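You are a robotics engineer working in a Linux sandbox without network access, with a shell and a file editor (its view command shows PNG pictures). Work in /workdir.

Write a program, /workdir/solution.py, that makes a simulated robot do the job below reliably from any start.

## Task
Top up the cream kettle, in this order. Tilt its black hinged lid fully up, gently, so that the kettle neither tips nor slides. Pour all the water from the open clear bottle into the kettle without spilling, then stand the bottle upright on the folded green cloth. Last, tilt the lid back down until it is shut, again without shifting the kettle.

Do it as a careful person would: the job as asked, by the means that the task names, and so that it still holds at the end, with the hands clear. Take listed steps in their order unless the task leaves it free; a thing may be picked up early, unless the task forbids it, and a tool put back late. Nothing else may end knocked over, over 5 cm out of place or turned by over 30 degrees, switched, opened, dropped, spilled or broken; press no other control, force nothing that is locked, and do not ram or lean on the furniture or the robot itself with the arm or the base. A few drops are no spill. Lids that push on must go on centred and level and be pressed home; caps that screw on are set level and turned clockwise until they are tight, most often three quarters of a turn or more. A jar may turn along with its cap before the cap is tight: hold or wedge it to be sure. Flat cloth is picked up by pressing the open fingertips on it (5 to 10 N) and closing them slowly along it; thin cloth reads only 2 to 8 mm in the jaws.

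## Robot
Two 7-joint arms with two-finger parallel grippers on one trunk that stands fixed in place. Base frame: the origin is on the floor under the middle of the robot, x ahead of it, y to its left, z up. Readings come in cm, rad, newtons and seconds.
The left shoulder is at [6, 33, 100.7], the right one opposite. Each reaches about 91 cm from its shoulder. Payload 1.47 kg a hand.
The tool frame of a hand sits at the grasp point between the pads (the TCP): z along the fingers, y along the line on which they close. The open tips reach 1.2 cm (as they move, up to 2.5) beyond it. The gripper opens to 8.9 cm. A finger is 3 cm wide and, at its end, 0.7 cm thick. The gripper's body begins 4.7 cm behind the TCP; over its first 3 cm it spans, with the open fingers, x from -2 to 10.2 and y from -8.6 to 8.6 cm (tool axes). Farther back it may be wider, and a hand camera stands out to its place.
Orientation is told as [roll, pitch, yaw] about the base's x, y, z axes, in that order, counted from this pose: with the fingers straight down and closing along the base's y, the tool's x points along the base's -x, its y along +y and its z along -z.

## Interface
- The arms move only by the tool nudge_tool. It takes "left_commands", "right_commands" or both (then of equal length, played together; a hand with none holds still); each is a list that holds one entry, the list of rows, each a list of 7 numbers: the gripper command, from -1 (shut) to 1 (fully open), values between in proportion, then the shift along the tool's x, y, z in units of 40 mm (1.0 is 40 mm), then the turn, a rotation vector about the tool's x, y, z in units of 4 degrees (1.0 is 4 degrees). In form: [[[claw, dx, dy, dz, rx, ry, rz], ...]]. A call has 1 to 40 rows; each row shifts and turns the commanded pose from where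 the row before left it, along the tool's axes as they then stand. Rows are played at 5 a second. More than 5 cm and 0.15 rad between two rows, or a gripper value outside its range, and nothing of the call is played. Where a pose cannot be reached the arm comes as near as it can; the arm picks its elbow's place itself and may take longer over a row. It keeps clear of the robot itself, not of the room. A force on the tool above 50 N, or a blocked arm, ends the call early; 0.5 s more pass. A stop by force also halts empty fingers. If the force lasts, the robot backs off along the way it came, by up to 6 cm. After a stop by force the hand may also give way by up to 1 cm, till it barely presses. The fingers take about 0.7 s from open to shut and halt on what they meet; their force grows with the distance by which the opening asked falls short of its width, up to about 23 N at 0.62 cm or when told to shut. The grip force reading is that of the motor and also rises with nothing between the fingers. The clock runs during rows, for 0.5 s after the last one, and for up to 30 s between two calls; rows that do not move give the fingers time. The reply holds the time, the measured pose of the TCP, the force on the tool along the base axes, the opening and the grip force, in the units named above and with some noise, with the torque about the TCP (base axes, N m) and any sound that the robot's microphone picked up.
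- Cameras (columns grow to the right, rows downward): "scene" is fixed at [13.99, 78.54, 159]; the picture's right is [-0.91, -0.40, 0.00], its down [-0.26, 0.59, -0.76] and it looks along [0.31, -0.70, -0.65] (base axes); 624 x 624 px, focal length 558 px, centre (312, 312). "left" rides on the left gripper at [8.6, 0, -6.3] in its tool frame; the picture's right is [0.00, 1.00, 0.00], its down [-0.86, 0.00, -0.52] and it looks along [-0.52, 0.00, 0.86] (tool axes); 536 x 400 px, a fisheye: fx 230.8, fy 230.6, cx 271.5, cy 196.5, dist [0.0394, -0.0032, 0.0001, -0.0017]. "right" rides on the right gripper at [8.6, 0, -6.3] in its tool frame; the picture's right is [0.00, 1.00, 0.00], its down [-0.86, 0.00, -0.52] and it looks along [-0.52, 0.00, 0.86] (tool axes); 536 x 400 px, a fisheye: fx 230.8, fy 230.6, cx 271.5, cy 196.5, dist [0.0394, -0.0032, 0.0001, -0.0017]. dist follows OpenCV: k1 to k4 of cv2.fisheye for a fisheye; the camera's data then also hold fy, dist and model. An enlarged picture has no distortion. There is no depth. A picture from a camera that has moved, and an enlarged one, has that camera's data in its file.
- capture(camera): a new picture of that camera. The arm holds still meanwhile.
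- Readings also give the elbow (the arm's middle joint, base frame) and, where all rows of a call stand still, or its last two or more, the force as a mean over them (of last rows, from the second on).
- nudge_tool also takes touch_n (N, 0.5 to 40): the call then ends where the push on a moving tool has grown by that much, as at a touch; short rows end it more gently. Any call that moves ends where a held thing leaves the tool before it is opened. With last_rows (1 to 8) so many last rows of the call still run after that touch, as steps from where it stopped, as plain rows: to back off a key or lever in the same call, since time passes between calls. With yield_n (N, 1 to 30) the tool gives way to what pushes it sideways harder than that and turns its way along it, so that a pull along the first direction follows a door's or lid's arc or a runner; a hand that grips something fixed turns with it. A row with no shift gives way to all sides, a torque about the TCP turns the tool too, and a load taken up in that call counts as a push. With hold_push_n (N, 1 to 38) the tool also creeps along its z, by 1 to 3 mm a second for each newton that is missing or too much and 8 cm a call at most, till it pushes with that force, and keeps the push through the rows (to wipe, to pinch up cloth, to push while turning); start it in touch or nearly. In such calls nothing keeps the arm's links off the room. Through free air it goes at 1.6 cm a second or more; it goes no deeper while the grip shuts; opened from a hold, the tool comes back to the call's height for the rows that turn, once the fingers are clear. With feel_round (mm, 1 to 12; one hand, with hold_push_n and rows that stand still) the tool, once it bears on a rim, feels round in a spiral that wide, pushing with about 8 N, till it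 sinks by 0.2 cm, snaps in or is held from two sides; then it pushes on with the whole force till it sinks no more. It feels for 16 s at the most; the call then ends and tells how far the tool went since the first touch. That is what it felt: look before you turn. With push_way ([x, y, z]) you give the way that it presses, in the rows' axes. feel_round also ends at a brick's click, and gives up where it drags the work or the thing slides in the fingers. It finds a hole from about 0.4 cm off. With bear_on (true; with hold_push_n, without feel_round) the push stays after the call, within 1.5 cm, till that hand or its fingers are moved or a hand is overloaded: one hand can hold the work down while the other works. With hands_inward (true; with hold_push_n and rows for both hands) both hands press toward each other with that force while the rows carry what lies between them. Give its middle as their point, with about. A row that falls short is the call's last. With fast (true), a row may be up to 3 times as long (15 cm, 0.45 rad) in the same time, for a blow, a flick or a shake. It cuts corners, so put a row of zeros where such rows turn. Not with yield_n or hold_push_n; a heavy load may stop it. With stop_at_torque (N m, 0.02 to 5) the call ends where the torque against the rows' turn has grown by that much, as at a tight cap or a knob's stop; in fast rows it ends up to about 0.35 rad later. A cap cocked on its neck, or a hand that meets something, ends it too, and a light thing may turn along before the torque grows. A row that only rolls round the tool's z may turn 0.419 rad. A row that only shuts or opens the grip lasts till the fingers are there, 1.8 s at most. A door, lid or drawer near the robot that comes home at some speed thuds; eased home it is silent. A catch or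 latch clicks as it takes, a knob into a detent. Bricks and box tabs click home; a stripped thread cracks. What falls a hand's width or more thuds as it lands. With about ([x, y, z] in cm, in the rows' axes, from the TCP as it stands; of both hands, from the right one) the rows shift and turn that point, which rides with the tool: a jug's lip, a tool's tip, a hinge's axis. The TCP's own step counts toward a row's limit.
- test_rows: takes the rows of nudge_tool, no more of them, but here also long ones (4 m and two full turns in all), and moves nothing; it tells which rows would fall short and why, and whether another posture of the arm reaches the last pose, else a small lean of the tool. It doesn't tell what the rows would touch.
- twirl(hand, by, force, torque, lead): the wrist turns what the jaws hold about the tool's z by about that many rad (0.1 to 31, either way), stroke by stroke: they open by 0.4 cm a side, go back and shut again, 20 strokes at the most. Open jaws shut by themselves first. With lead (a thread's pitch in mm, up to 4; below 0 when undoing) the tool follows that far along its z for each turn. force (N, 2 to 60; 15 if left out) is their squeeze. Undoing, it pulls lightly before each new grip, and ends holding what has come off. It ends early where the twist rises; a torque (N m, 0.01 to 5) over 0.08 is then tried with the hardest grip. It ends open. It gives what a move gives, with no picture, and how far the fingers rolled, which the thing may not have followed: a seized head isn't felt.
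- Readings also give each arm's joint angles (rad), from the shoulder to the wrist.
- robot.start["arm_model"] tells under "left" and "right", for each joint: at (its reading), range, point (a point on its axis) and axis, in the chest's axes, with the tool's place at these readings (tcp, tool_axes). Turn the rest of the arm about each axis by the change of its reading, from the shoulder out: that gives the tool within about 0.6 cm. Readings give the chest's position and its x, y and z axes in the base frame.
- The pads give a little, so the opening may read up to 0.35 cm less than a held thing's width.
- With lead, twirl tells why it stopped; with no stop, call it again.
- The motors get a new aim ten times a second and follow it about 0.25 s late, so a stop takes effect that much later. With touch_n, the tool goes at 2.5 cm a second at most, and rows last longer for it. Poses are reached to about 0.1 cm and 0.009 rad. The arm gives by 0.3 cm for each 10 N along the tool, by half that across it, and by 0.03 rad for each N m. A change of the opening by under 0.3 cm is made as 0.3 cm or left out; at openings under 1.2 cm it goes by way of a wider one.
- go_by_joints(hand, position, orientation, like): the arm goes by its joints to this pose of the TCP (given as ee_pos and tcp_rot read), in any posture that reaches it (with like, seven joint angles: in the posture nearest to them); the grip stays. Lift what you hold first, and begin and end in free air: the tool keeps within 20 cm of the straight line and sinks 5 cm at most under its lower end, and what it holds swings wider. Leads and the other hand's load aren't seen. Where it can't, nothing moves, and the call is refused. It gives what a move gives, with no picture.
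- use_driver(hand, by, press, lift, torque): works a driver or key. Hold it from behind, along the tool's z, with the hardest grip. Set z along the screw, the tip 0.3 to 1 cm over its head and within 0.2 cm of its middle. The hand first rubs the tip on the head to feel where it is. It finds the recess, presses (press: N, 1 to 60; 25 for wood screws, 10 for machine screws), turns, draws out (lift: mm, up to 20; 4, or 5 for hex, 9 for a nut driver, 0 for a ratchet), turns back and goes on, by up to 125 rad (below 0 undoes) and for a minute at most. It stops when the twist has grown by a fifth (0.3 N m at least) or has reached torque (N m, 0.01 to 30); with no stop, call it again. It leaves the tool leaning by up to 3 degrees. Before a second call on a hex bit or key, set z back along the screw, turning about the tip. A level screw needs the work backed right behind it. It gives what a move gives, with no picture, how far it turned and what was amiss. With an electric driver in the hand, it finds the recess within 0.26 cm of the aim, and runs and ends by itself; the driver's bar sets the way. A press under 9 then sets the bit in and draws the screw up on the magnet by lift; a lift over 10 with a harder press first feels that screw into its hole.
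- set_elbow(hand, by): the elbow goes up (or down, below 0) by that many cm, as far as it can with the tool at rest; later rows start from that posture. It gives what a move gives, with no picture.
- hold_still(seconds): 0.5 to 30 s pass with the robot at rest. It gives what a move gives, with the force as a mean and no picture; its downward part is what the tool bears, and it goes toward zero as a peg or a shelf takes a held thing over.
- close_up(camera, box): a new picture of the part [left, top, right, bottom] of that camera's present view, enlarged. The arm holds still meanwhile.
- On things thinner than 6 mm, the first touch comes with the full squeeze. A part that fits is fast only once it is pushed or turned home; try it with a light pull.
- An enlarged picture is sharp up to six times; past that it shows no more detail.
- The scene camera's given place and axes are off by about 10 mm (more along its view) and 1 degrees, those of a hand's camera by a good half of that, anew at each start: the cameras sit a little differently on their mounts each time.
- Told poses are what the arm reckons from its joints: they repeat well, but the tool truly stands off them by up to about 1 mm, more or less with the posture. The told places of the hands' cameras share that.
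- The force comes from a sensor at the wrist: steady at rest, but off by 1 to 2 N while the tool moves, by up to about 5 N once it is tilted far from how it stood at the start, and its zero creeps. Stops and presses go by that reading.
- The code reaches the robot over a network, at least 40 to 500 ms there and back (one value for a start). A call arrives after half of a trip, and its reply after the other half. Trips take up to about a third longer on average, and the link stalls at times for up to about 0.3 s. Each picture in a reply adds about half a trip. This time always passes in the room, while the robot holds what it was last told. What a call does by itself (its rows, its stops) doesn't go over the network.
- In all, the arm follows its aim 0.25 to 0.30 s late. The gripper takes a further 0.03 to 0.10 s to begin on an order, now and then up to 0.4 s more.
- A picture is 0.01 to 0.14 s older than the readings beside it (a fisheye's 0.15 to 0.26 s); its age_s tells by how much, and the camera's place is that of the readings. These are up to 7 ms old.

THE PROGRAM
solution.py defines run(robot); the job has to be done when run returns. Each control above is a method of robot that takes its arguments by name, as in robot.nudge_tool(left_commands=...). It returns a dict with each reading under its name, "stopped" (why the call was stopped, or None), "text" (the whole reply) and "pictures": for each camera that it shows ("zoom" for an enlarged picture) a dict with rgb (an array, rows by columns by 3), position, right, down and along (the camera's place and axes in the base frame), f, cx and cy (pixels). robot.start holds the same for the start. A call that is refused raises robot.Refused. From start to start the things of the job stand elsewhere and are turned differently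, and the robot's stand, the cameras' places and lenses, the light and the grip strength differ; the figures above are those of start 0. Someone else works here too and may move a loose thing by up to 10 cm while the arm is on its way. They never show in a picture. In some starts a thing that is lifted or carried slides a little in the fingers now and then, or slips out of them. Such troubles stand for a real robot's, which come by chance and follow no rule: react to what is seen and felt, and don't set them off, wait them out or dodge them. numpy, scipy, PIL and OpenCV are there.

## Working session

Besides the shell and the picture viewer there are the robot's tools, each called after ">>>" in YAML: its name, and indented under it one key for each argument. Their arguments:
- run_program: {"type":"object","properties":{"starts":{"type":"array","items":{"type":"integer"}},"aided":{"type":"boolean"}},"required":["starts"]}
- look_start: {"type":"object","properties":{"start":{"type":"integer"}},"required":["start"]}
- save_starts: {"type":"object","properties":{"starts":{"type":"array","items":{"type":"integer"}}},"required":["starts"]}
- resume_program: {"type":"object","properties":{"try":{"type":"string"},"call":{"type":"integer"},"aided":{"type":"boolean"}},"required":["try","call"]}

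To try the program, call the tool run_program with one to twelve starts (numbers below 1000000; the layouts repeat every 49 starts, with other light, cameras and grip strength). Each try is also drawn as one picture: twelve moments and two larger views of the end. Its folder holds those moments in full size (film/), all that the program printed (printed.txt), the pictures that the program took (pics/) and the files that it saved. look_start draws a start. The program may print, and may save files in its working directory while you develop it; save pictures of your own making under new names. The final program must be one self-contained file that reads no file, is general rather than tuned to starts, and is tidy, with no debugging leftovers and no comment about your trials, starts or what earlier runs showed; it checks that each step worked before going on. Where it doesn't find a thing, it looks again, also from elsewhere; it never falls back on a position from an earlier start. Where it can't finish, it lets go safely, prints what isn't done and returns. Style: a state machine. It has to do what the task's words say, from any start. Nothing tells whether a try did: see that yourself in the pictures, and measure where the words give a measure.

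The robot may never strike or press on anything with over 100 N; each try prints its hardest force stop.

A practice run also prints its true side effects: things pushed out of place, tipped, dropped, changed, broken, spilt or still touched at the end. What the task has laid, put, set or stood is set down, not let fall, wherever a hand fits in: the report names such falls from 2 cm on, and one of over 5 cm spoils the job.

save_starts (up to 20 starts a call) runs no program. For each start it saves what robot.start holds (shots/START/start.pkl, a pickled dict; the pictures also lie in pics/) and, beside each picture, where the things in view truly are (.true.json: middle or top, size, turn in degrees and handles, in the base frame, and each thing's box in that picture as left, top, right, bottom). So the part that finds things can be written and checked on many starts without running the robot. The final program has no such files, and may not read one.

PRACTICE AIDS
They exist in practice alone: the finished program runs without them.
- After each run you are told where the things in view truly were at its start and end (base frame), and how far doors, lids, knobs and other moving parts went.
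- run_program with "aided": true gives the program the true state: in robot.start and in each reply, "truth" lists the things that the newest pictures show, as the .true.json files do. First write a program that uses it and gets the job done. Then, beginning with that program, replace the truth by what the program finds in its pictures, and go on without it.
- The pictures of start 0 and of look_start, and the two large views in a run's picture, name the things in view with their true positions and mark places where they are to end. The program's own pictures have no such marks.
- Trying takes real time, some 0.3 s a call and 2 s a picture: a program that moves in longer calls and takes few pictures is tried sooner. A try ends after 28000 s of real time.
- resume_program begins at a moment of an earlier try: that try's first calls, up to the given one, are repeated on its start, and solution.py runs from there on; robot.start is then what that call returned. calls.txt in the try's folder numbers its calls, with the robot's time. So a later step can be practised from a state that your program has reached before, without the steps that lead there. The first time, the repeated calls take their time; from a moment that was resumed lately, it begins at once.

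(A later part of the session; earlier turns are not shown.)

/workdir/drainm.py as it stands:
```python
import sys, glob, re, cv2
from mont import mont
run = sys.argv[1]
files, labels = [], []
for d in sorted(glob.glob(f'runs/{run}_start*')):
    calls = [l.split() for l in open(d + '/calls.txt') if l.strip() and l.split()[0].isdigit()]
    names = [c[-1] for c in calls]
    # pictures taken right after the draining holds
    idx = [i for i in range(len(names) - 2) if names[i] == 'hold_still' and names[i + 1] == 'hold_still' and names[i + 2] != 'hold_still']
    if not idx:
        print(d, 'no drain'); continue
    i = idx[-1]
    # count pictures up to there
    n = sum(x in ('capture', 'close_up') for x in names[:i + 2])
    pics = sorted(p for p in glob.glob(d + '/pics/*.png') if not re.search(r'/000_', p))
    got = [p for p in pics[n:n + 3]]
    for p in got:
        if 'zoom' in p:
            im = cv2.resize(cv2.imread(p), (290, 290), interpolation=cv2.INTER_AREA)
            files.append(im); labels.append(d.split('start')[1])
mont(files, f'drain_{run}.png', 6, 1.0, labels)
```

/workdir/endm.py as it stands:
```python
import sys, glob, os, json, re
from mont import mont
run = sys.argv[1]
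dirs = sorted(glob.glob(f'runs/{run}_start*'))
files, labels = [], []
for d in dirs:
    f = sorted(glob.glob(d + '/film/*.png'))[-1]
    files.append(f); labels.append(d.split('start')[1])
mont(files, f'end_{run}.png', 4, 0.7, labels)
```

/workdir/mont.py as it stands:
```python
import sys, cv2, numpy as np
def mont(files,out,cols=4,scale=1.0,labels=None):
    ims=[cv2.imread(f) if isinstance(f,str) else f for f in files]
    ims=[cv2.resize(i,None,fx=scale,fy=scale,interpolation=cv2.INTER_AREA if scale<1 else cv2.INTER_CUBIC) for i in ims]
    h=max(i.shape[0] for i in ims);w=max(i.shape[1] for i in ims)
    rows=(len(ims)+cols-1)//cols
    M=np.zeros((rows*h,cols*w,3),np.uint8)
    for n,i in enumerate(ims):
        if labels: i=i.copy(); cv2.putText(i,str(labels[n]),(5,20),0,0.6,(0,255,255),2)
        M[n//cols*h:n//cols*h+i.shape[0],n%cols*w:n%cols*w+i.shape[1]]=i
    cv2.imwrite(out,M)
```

View /workdir/end_048.png

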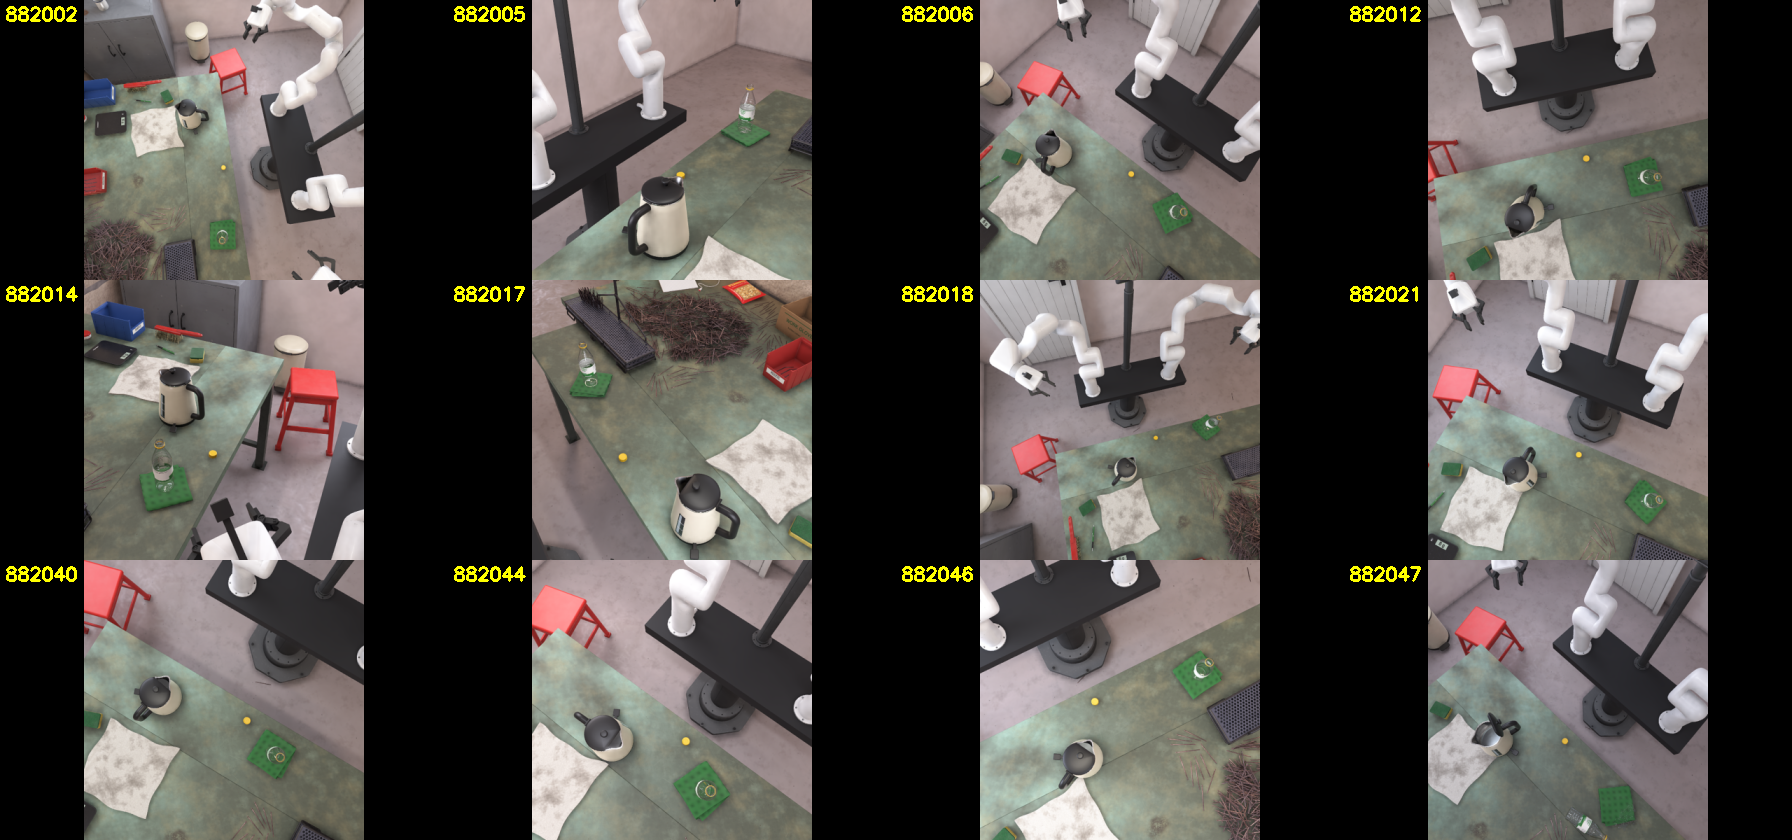

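>>> run_program:
  starts: [882047,392047,392040,392021,392014,392017,392002,392029,392009,392033,392000,392025]

```text
start 882047: the program ran to its end; ended at 513 s after 329 calls; force stops 0; side effects: none; picture: runs/055_start882047/film.png
truly, at the start (base frame, cm): kettle lid middle [76.1, -24.5, 96.1], turned to -0.0 degrees (shut 0.0, open 82.0); water bottle middle [62.9, 16.0, 86.6], turned 151.0 degrees; kettle middle [73.8, -23.6, 85.9], turned 163.0 degrees; folded cleaning cloth middle [57.9, 38.9, 77.0], turned 140.0 degrees
truly, at the end (base frame, cm): kettle lid middle [76.1, -24.6, 96.1], turned to -0.0 degrees (shut 0.0, open 82.0); water bottle middle [57.6, 38.5, 88.7], turned -163.0 degrees; kettle middle [73.7, -23.6, 85.9], turned 163.0 degrees; folded cleaning cloth middle [57.9, 38.9, 77.0], turned 140.0 degrees
truly, parts that move: kettle lid turns from 0 (shut) to 82 (open) degrees: -0 at the start, -0 to 82 on the way, -0 at the end; kettle switch turns from 0 (shut) to 14 (open) degrees: 0 at the start, 0 to 0 on the way, 0 at the end; kitchen scale tare button slides from 0 (shut) to 2 (open) mm: -0 at the start, -0 to -0 on the way, -0 at the end
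0 s: survey the bench
67 s: see what is left to do
67 s: tilt the lid up
191 s: see what is left to do
208 s: take the bottle
276 s: pour the water into the kettle
338 s: stand the bottle down
381 s: see what is left to do
391 s: tilt the lid shut
501 s: see what is left to do
The kettle is topped up and shut, and the bottle stands on the cloth.

start 392047: the program ran to its end; ended at 534 s after 322 calls; force stops 0; side effects: none; picture: runs/055_start392047/film.png
truly, at the start (base frame, cm): kettle lid middle [76.1, -24.5, 96.1], turned to -0.0 degrees (shut 0.0, open 82.0); water bottle middle [62.9, 16.0, 86.6], turned 152.0 degrees; kettle middle [73.8, -23.6, 85.9], turned 163.0 degrees; folded cleaning cloth middle [57.9, 38.9, 77.0], turned 140.0 degrees
truly, at the end (base frame, cm): kettle lid middle [76.1, -24.5, 96.1], turned to -0.0 degrees (shut 0.0, open 82.0); water bottle middle [57.5, 38.7, 88.7], turned -162.0 degrees; kettle middle [73.8, -23.6, 85.9], turned 163.0 degrees; folded cleaning cloth middle [57.9, 38.9, 77.0], turned 140.0 degrees
truly, parts that move: kettle lid turns from 0 (shut) to 82 (open) degrees: -0 at the start, -0 to 82 on the way, -0 at the end; kettle switch turns from 0 (shut) to 14 (open) degrees: 0 at the start, 0 to 0 on the way, 0 at the end; kitchen scale tare button slides from 0 (shut) to 2 (open) mm: -0 at the start, -0 to -0 on the way, -0 at the end
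0 s: survey the bench
59 s: see what is left to do
59 s: tilt the lid up
191 s: see what is left to do
209 s: take the bottle
279 s: pour the water into the kettle
346 s: stand the bottle down
394 s: see what is left to do
403 s: tilt the lid shut
518 s: see what is left to do
The kettle is topped up and shut, and the bottle stands on the cloth.

start 392040: the program ran to its end; ended at 491 s after 330 calls; force stops 0; side effects: none; picture: runs/055_start392040/film.png
truly, at the start (base frame, cm): kettle lid middle [67.9, -35.8, 95.9], turned to -0.0 degrees (shut 0.0, open 82.0); water bottle middle [76.4, -7.7, 86.6], turned -4.0 degrees; kettle middle [70.7, -36.4, 85.8], turned -12.0 degrees; folded cleaning cloth middle [64.8, 16.7, 77.0], turned 178.0 degrees; lid middle [58.0, 0.0, 76.6], turned -90.0 degrees
truly, at the end (base frame, cm): kettle lid middle [67.9, -35.9, 95.9], turned to -0.0 degrees (shut 0.0, open 82.0); water bottle middle [64.3, 16.5, 88.7], turned 10.0 degrees; kettle middle [70.7, -36.5, 85.8], turned -11.0 degrees; folded cleaning cloth middle [64.8, 16.7, 77.0], turned 178.0 degrees
truly, parts that move: kettle lid turns from 0 (shut) to 82 (open) degrees: -0 at the start, -0 to 82 on the way, -0 at the end; kettle switch turns from 0 (shut) to 14 (open) degrees: -0 at the start, -0 to -0 on the way, 0 at the end
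0 s: survey the bench
57 s: see what is left to do
57 s: tilt the lid up
172 s: see what is left to do
179 s: take the bottle
243 s: pour the water into the kettle
298 s: stand the bottle down
343 s: see what is left to do
358 s: tilt the lid shut
  the lid's knob is out of reach
358 s: get clear
369 s: see what is left to do
369 s: tilt the lid shut
  the lid's knob is out of reach
369 s: get clear
381 s: see what is left to do
381 s: tilt the lid shut
479 s: see what is left to do
The kettle is topped up and shut, and the bottle stands on the cloth.

start 392021: the program ran to its end; ended at 641 s after 389 calls; force stops 0; side effects: none; picture: runs/055_start392021/film.png
truly, at the start (base frame, cm): kettle lid middle [74.5, -17.5, 96.1], turned to -0.0 degrees (shut 0.0, open 82.0); water bottle middle [73.7, 18.5, 86.6], turned 20.0 degrees; kettle middle [72.0, -17.2, 85.9], turned 176.0 degrees; folded cleaning cloth middle [61.4, 44.7, 77.0], turned -22.0 degrees
truly, at the end (base frame, cm): kettle lid middle [74.5, -17.5, 96.1], turned to -0.0 degrees (shut 0.0, open 82.0); water bottle middle [60.9, 45.4, 88.7], turned 62.0 degrees; kettle middle [72.0, -17.2, 85.9], turned 176.0 degrees; folded cleaning cloth middle [61.4, 44.7, 77.0], turned -22.0 degrees
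truly, parts that move: kettle lid turns from 0 (shut) to 82 (open) degrees: -0 at the start, -0 to 82 on the way, -0 at the end; kettle switch turns from 0 (shut) to 14 (open) degrees: 0 at the start, 0 to 0 on the way, 0 at the end
0 s: survey the bench
56 s: see what is left to do
56 s: tilt the lid up
191 s: see what is left to do
209 s: take the bottle
274 s: pour the water into the kettle
337 s: stand the bottle down
383 s: see what is left to do
391 s: take the bottle
459 s: stand the bottle down
499 s: see what is left to do
511 s: tilt the lid shut
624 s: see what is left to do
The kettle is topped up and shut, and the bottle stands on the cloth.

start 392014: the program ran to its end; ended at 502 s after 312 calls; force stops 0; side effects: none; picture: runs/055_start392014/film.png
truly, at the start (base frame, cm): kettle lid middle [79.9, -20.0, 96.0], turned to -0.0 degrees (shut 0.0, open 82.0); water bottle middle [57.4, -17.8, 86.6], turned -120.0 degrees; kettle middle [77.3, -19.5, 85.9], turned 168.0 degrees; folded cleaning cloth middle [66.9, 15.4, 77.0], turned 41.0 degrees
truly, at the end (base frame, cm): kettle lid middle [79.8, -20.0, 96.0], turned to -0.0 degrees (shut 0.0, open 82.0); water bottle middle [66.6, 15.7, 88.7], turned -80.0 degrees; kettle middle [77.3, -19.5, 85.9], turned 168.0 degrees; folded cleaning cloth middle [66.9, 15.4, 77.0], turned 41.0 degrees
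truly, parts that move: kettle lid turns from 0 (shut) to 82 (open) degrees: -0 at the start, -0 to 82 on the way, -0 at the end; kettle switch turns from 0 (shut) to 14 (open) degrees: 0 at the start, 0 to 0 on the way, 0 at the end
0 s: survey the bench
55 s: see what is left to do
55 s: tilt the lid up
173 s: see what is left to do
179 s: take the bottle
249 s: pour the water into the kettle
310 s: stand the bottle down
358 s: see what is left to do
370 s: tilt the lid shut
483 s: see what is left to do
The kettle is topped up and shut, and the bottle stands on the cloth.

start 392017: the program ran to its end; ended at 430 s after 321 calls; force stops 0; side effects: none; picture: runs/055_start392017/film.png
truly, at the start (base frame, cm): kettle lid middle [60.5, -35.0, 95.9], turned to -0.0 degrees (shut 0.0, open 82.0); water bottle middle [52.9, 19.5, 86.6], turned -59.0 degrees; kettle middle [61.5, -37.6, 85.8], turned -68.0 degrees; folded cleaning cloth middle [60.5, 42.8, 77.0], turned -42.0 degrees
truly, at the end (base frame, cm): kettle lid middle [60.5, -35.0, 95.9], turned to -0.0 degrees (shut 0.0, open 82.0); water bottle middle [60.4, 42.5, 88.7], turned -52.0 degrees; kettle middle [61.5, -37.6, 85.8], turned -68.0 degrees; folded cleaning cloth middle [60.5, 42.8, 77.0], turned -42.0 degrees
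truly, parts that move: kettle lid turns from 0 (shut) to 82 (open) degrees: -0 at the start, -0 to 82 on the way, -0 at the end; kettle switch turns from 0 (shut) to 14 (open) degrees: -0 at the start, -0 to -0 on the way, 0 at the end
0 s: survey the bench
51 s: see what is left to do
51 s: tilt the lid up
156 s: see what is left to do
161 s: take the bottle
222 s: pour the water into the kettle
271 s: stand the bottle down
308 s: see what is left to do
318 s: tilt the lid shut
420 s: see what is left to do
The kettle is topped up and shut, and the bottle stands on the cloth.

start 392002: the program ran to its end; ended at 568 s after 386 calls; force stops 0; side effects: none; picture: runs/055_start392002/film.png
truly, at the start (base frame, cm): kettle lid middle [70.8, -32.9, 95.9], turned to -0.0 degrees (shut 0.0, open 82.0); water bottle middle [60.4, 18.7, 86.6], turned 39.0 degrees; kettle middle [68.1, -32.1, 85.8], turned 163.0 degrees; folded cleaning cloth middle [59.3, 45.7, 77.0], turned -6.0 degrees
truly, at the end (base frame, cm): kettle lid middle [70.7, -32.9, 95.9], turned to -0.0 degrees (shut 0.0, open 82.0); water bottle middle [59.4, 45.4, 88.7], turned 69.0 degrees; kettle middle [68.0, -32.0, 85.8], turned 162.0 degrees; folded cleaning cloth middle [59.3, 45.7, 77.0], turned -6.0 degrees
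truly, parts that move: kettle lid turns from 0 (shut) to 82 (open) degrees: -0 at the start, -0 to 82 on the way, -0 at the end; kettle switch turns from 0 (shut) to 14 (open) degrees: -0 at the start, -0 to -0 on the way, 0 at the end
0 s: survey the bench
59 s: see what is left to do
59 s: tilt the lid up
179 s: see what is left to do
190 s: take the bottle
253 s: pour the water into the kettle
307 s: stand the bottle down
348 s: see what is left to do
361 s: take the bottle
411 s: stand the bottle down
449 s: see what is left to do
452 s: tilt the lid shut
556 s: see what is left to do
The kettle is topped up and shut, and the bottle stands on the cloth.

start 392029: the program ran to its end; ended at 473 s after 325 calls; force stops 0; side effects: none; picture: runs/055_start392029/film.png
truly, at the start (base frame, cm): kettle lid middle [64.1, -28.5, 95.9], turned to -0.0 degrees (shut 0.0, open 82.0); water bottle middle [63.4, 0.0, 86.6], turned -168.0 degrees; kettle middle [62.3, -26.3, 85.8], turned 131.0 degrees; folded cleaning cloth middle [49.4, 25.0, 77.0], turned -155.0 degrees
truly, at the end (base frame, cm): kettle lid middle [64.1, -28.4, 95.9], turned to -0.0 degrees (shut 0.0, open 82.0); water bottle middle [49.3, 24.8, 88.7], turned -102.0 degrees; kettle middle [62.3, -26.2, 85.8], turned 130.0 degrees; folded cleaning cloth middle [49.4, 25.0, 77.0], turned -155.0 degrees
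truly, parts that move: kettle lid turns from 0 (shut) to 82 (open) degrees: -0 at the start, -0 to 82 on the way, -0 at the end; kettle switch turns from 0 (shut) to 14 (open) degrees: -0 at the start, -0 to -0 on the way, 0 at the end
0 s: survey the bench
52 s: see what is left to do
52 s: tilt the lid up
158 s: see what is left to do
165 s: take the bottle
226 s: pour the water into the kettle
293 s: stand the bottle down
336 s: see what is left to do
348 s: tilt the lid shut
462 s: see what is left to do
The kettle is topped up and shut, and the bottle stands on the cloth.

start 392009: the program ran to its end; ended at 526 s after 309 calls; force stops 0; side effects: none; picture: runs/055_start392009/film.png
truly, at the start (base frame, cm): kettle lid middle [68.3, -25.7, 95.9], turned to -0.0 degrees (shut 0.0, open 82.0); water bottle middle [66.5, -3.3, 86.6], turned -85.0 degrees; kettle middle [68.4, -22.9, 85.8], turned 89.0 degrees; folded cleaning cloth middle [58.8, 25.5, 77.0], turned -45.0 degrees
truly, at the end (base frame, cm): kettle lid middle [68.6, -25.6, 95.9], turned to -0.0 degrees (shut 0.0, open 82.0); water bottle middle [58.8, 25.3, 88.7], turned -9.0 degrees; kettle middle [68.6, -22.8, 85.8], turned 90.0 degrees; folded cleaning cloth middle [58.8, 25.5, 77.0], turned -45.0 degrees
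truly, parts that move: kettle lid turns from 0 (shut) to 82 (open) degrees: -0 at the start, -0 to 82 on the way, -0 at the end; kettle switch turns from 0 (shut) to 14 (open) degrees: -0 at the start, -0 to -0 on the way, 0 at the end
0 s: survey the bench
60 s: see what is left to do
60 s: tilt the lid up
184 s: see what is left to do
192 s: take the bottle
267 s: pour the water into the kettle
350 s: stand the bottle down
400 s: see what is left to do
406 s: tilt the lid shut
514 s: see what is left to do
The kettle is topped up and shut, and the bottle stands on the cloth.

start 392033: the program ran to its end; ended at 421 s after 306 calls; force stops 0; side effects: none; picture: runs/055_start392033/film.png
truly, at the start (base frame, cm): kettle lid middle [78.7, -19.4, 96.0], turned to -0.0 degrees (shut 0.0, open 82.0); water bottle middle [77.3, 8.5, 86.6], turned -122.0 degrees; kettle middle [78.4, -22.3, 85.9], turned -99.0 degrees; folded cleaning cloth middle [66.8, 44.0, 77.0], turned -162.0 degrees
truly, at the end (base frame, cm): kettle lid middle [78.7, -19.5, 96.0], turned to -0.0 degrees (shut 0.0, open 82.0); water bottle middle [67.0, 44.2, 88.7], turned -95.0 degrees; kettle middle [78.4, -22.3, 85.9], turned -99.0 degrees; folded cleaning cloth middle [66.8, 44.0, 77.0], turned -162.0 degrees
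truly, parts that move: kettle lid turns from 0 (shut) to 82 (open) degrees: -0 at the start, -0 to 82 on the way, -0 at the end; kettle switch turns from 0 (shut) to 14 (open) degrees: 0 at the start, 0 to 0 on the way, 0 at the end
0 s: survey the bench
52 s: see what is left to do
52 s: tilt the lid up
155 s: see what is left to do
160 s: take the bottle
217 s: pour the water into the kettle
264 s: stand the bottle down
301 s: see what is left to do
311 s: tilt the lid shut
408 s: see what is left to do
The kettle is topped up and shut, and the bottle stands on the cloth.

start 392000: the program ran to its end; ended at 500 s after 296 calls; force stops 0; side effects: none; picture: runs/055_start392000/film.png
truly, at the start (base frame, cm): kettle lid middle [69.1, -16.2, 96.0], turned to -0.0 degrees (shut 0.0, open 82.0); water bottle middle [48.3, 10.7, 86.6], turned -123.0 degrees; kettle middle [68.0, -13.8, 85.9], turned 116.0 degrees; folded cleaning cloth middle [49.7, 36.2, 77.0], turned -25.0 degrees
truly, at the end (base frame, cm): kettle lid middle [69.1, -16.2, 96.0], turned to -0.0 degrees (shut 0.0, open 82.0); water bottle middle [49.1, 36.7, 88.7], turned -145.0 degrees; kettle middle [68.0, -13.8, 85.9], turned 115.0 degrees; folded cleaning cloth middle [49.7, 36.2, 77.0], turned -25.0 degrees
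truly, parts that move: kettle lid turns from 0 (shut) to 82 (open) degrees: -0 at the start, -0 to 82 on the way, -0 at the end; kettle switch turns from 0 (shut) to 14 (open) degrees: 0 at the start, 0 to 0 on the way, 0 at the end
0 s: survey the bench
60 s: see what is left to do
60 s: tilt the lid up
182 s: see what is left to do
191 s: take the bottle
257 s: pour the water into the kettle
316 s: stand the bottle down
363 s: see what is left to do
376 s: tilt the lid shut
487 s: see what is left to do
The kettle is topped up and shut, and the bottle stands on the cloth.

start 392025: the program ran to its end; ended at 419 s after 307 calls; force stops 0; side effects: none; picture: runs/055_start392025/film.png
truly, at the start (base frame, cm): kettle lid middle [56.4, -26.7, 95.9], turned to -0.0 degrees (shut 0.0, open 82.0); water bottle middle [71.3, 3.4, 86.6], turned 63.0 degrees; kettle middle [59.1, -27.7, 85.8], turned -20.0 degrees; folded cleaning cloth middle [56.3, 38.4, 77.0], turned 24.0 degrees
truly, at the end (base frame, cm): kettle lid middle [56.5, -26.8, 95.9], turned to -0.0 degrees (shut 0.0, open 82.0); water bottle middle [56.0, 38.2, 88.7], turned 101.0 degrees; kettle middle [59.1, -27.8, 85.8], turned -20.0 degrees; folded cleaning cloth middle [56.3, 38.4, 77.0], turned 24.0 degrees
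truly, parts that move: kettle lid turns from 0 (shut) to 82 (open) degrees: -0 at the start, -0 to 82 on the way, -0 at the end; kettle switch turns from 0 (shut) to 14 (open) degrees: -0 at the start, -0 to -0 on the way, 0 at the end
0 s: survey the bench
48 s: see what is left to do
48 s: tilt the lid up
156 s: see what is left to do
161 s: take the bottle
215 s: pour the water into the kettle
264 s: stand the bottle down
300 s: see what is left to do
310 s: tilt the lid shut
409 s: see what is left to do
The kettle is topped up and shut, and the bottle stands on the cloth.
```

```bash
cd /workdir; python endm.py 055; python drainm.py 055; cat runs/055_start392021/printed.txt; ls runs/055_start392021 runs/055_start392021/pics | head -40; grep -n "def assess" -A60 solution.py | head -120
```

```text
0 s: survey the bench
56 s: see what is left to do
56 s: tilt the lid up
191 s: see what is left to do
209 s: take the bottle
274 s: pour the water into the kettle
337 s: stand the bottle down
383 s: see what is left to do
391 s: take the bottle
459 s: stand the bottle down
499 s: see what is left to do
511 s: tilt the lid shut
624 s: see what is left to do
The kettle is topped up and shut, and the bottle stands on the cloth.
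runs/055_start392021:
calls.txt
film
film.png
pics
printed.txt
solution.py

runs/055_start392021/pics:
000_left.json
000_left.png
000_right.json
000_right.png
000_scene.json
000_scene.png
011_left.json
011_left.png
020_left.json
020_left.png
028_left.json
028_left.png
032_right.json
032_right.png
041_right.json
041_right.png
049_right.json
049_right.png
050_scene.json
050_scene.png
051_left.json
051_left.png
053_right.json
053_right.png
054_scene.json
054_scene.png
055_zoom.json
055_zoom.png
056_zoom.json
056_zoom.png
057_zoom.json
```

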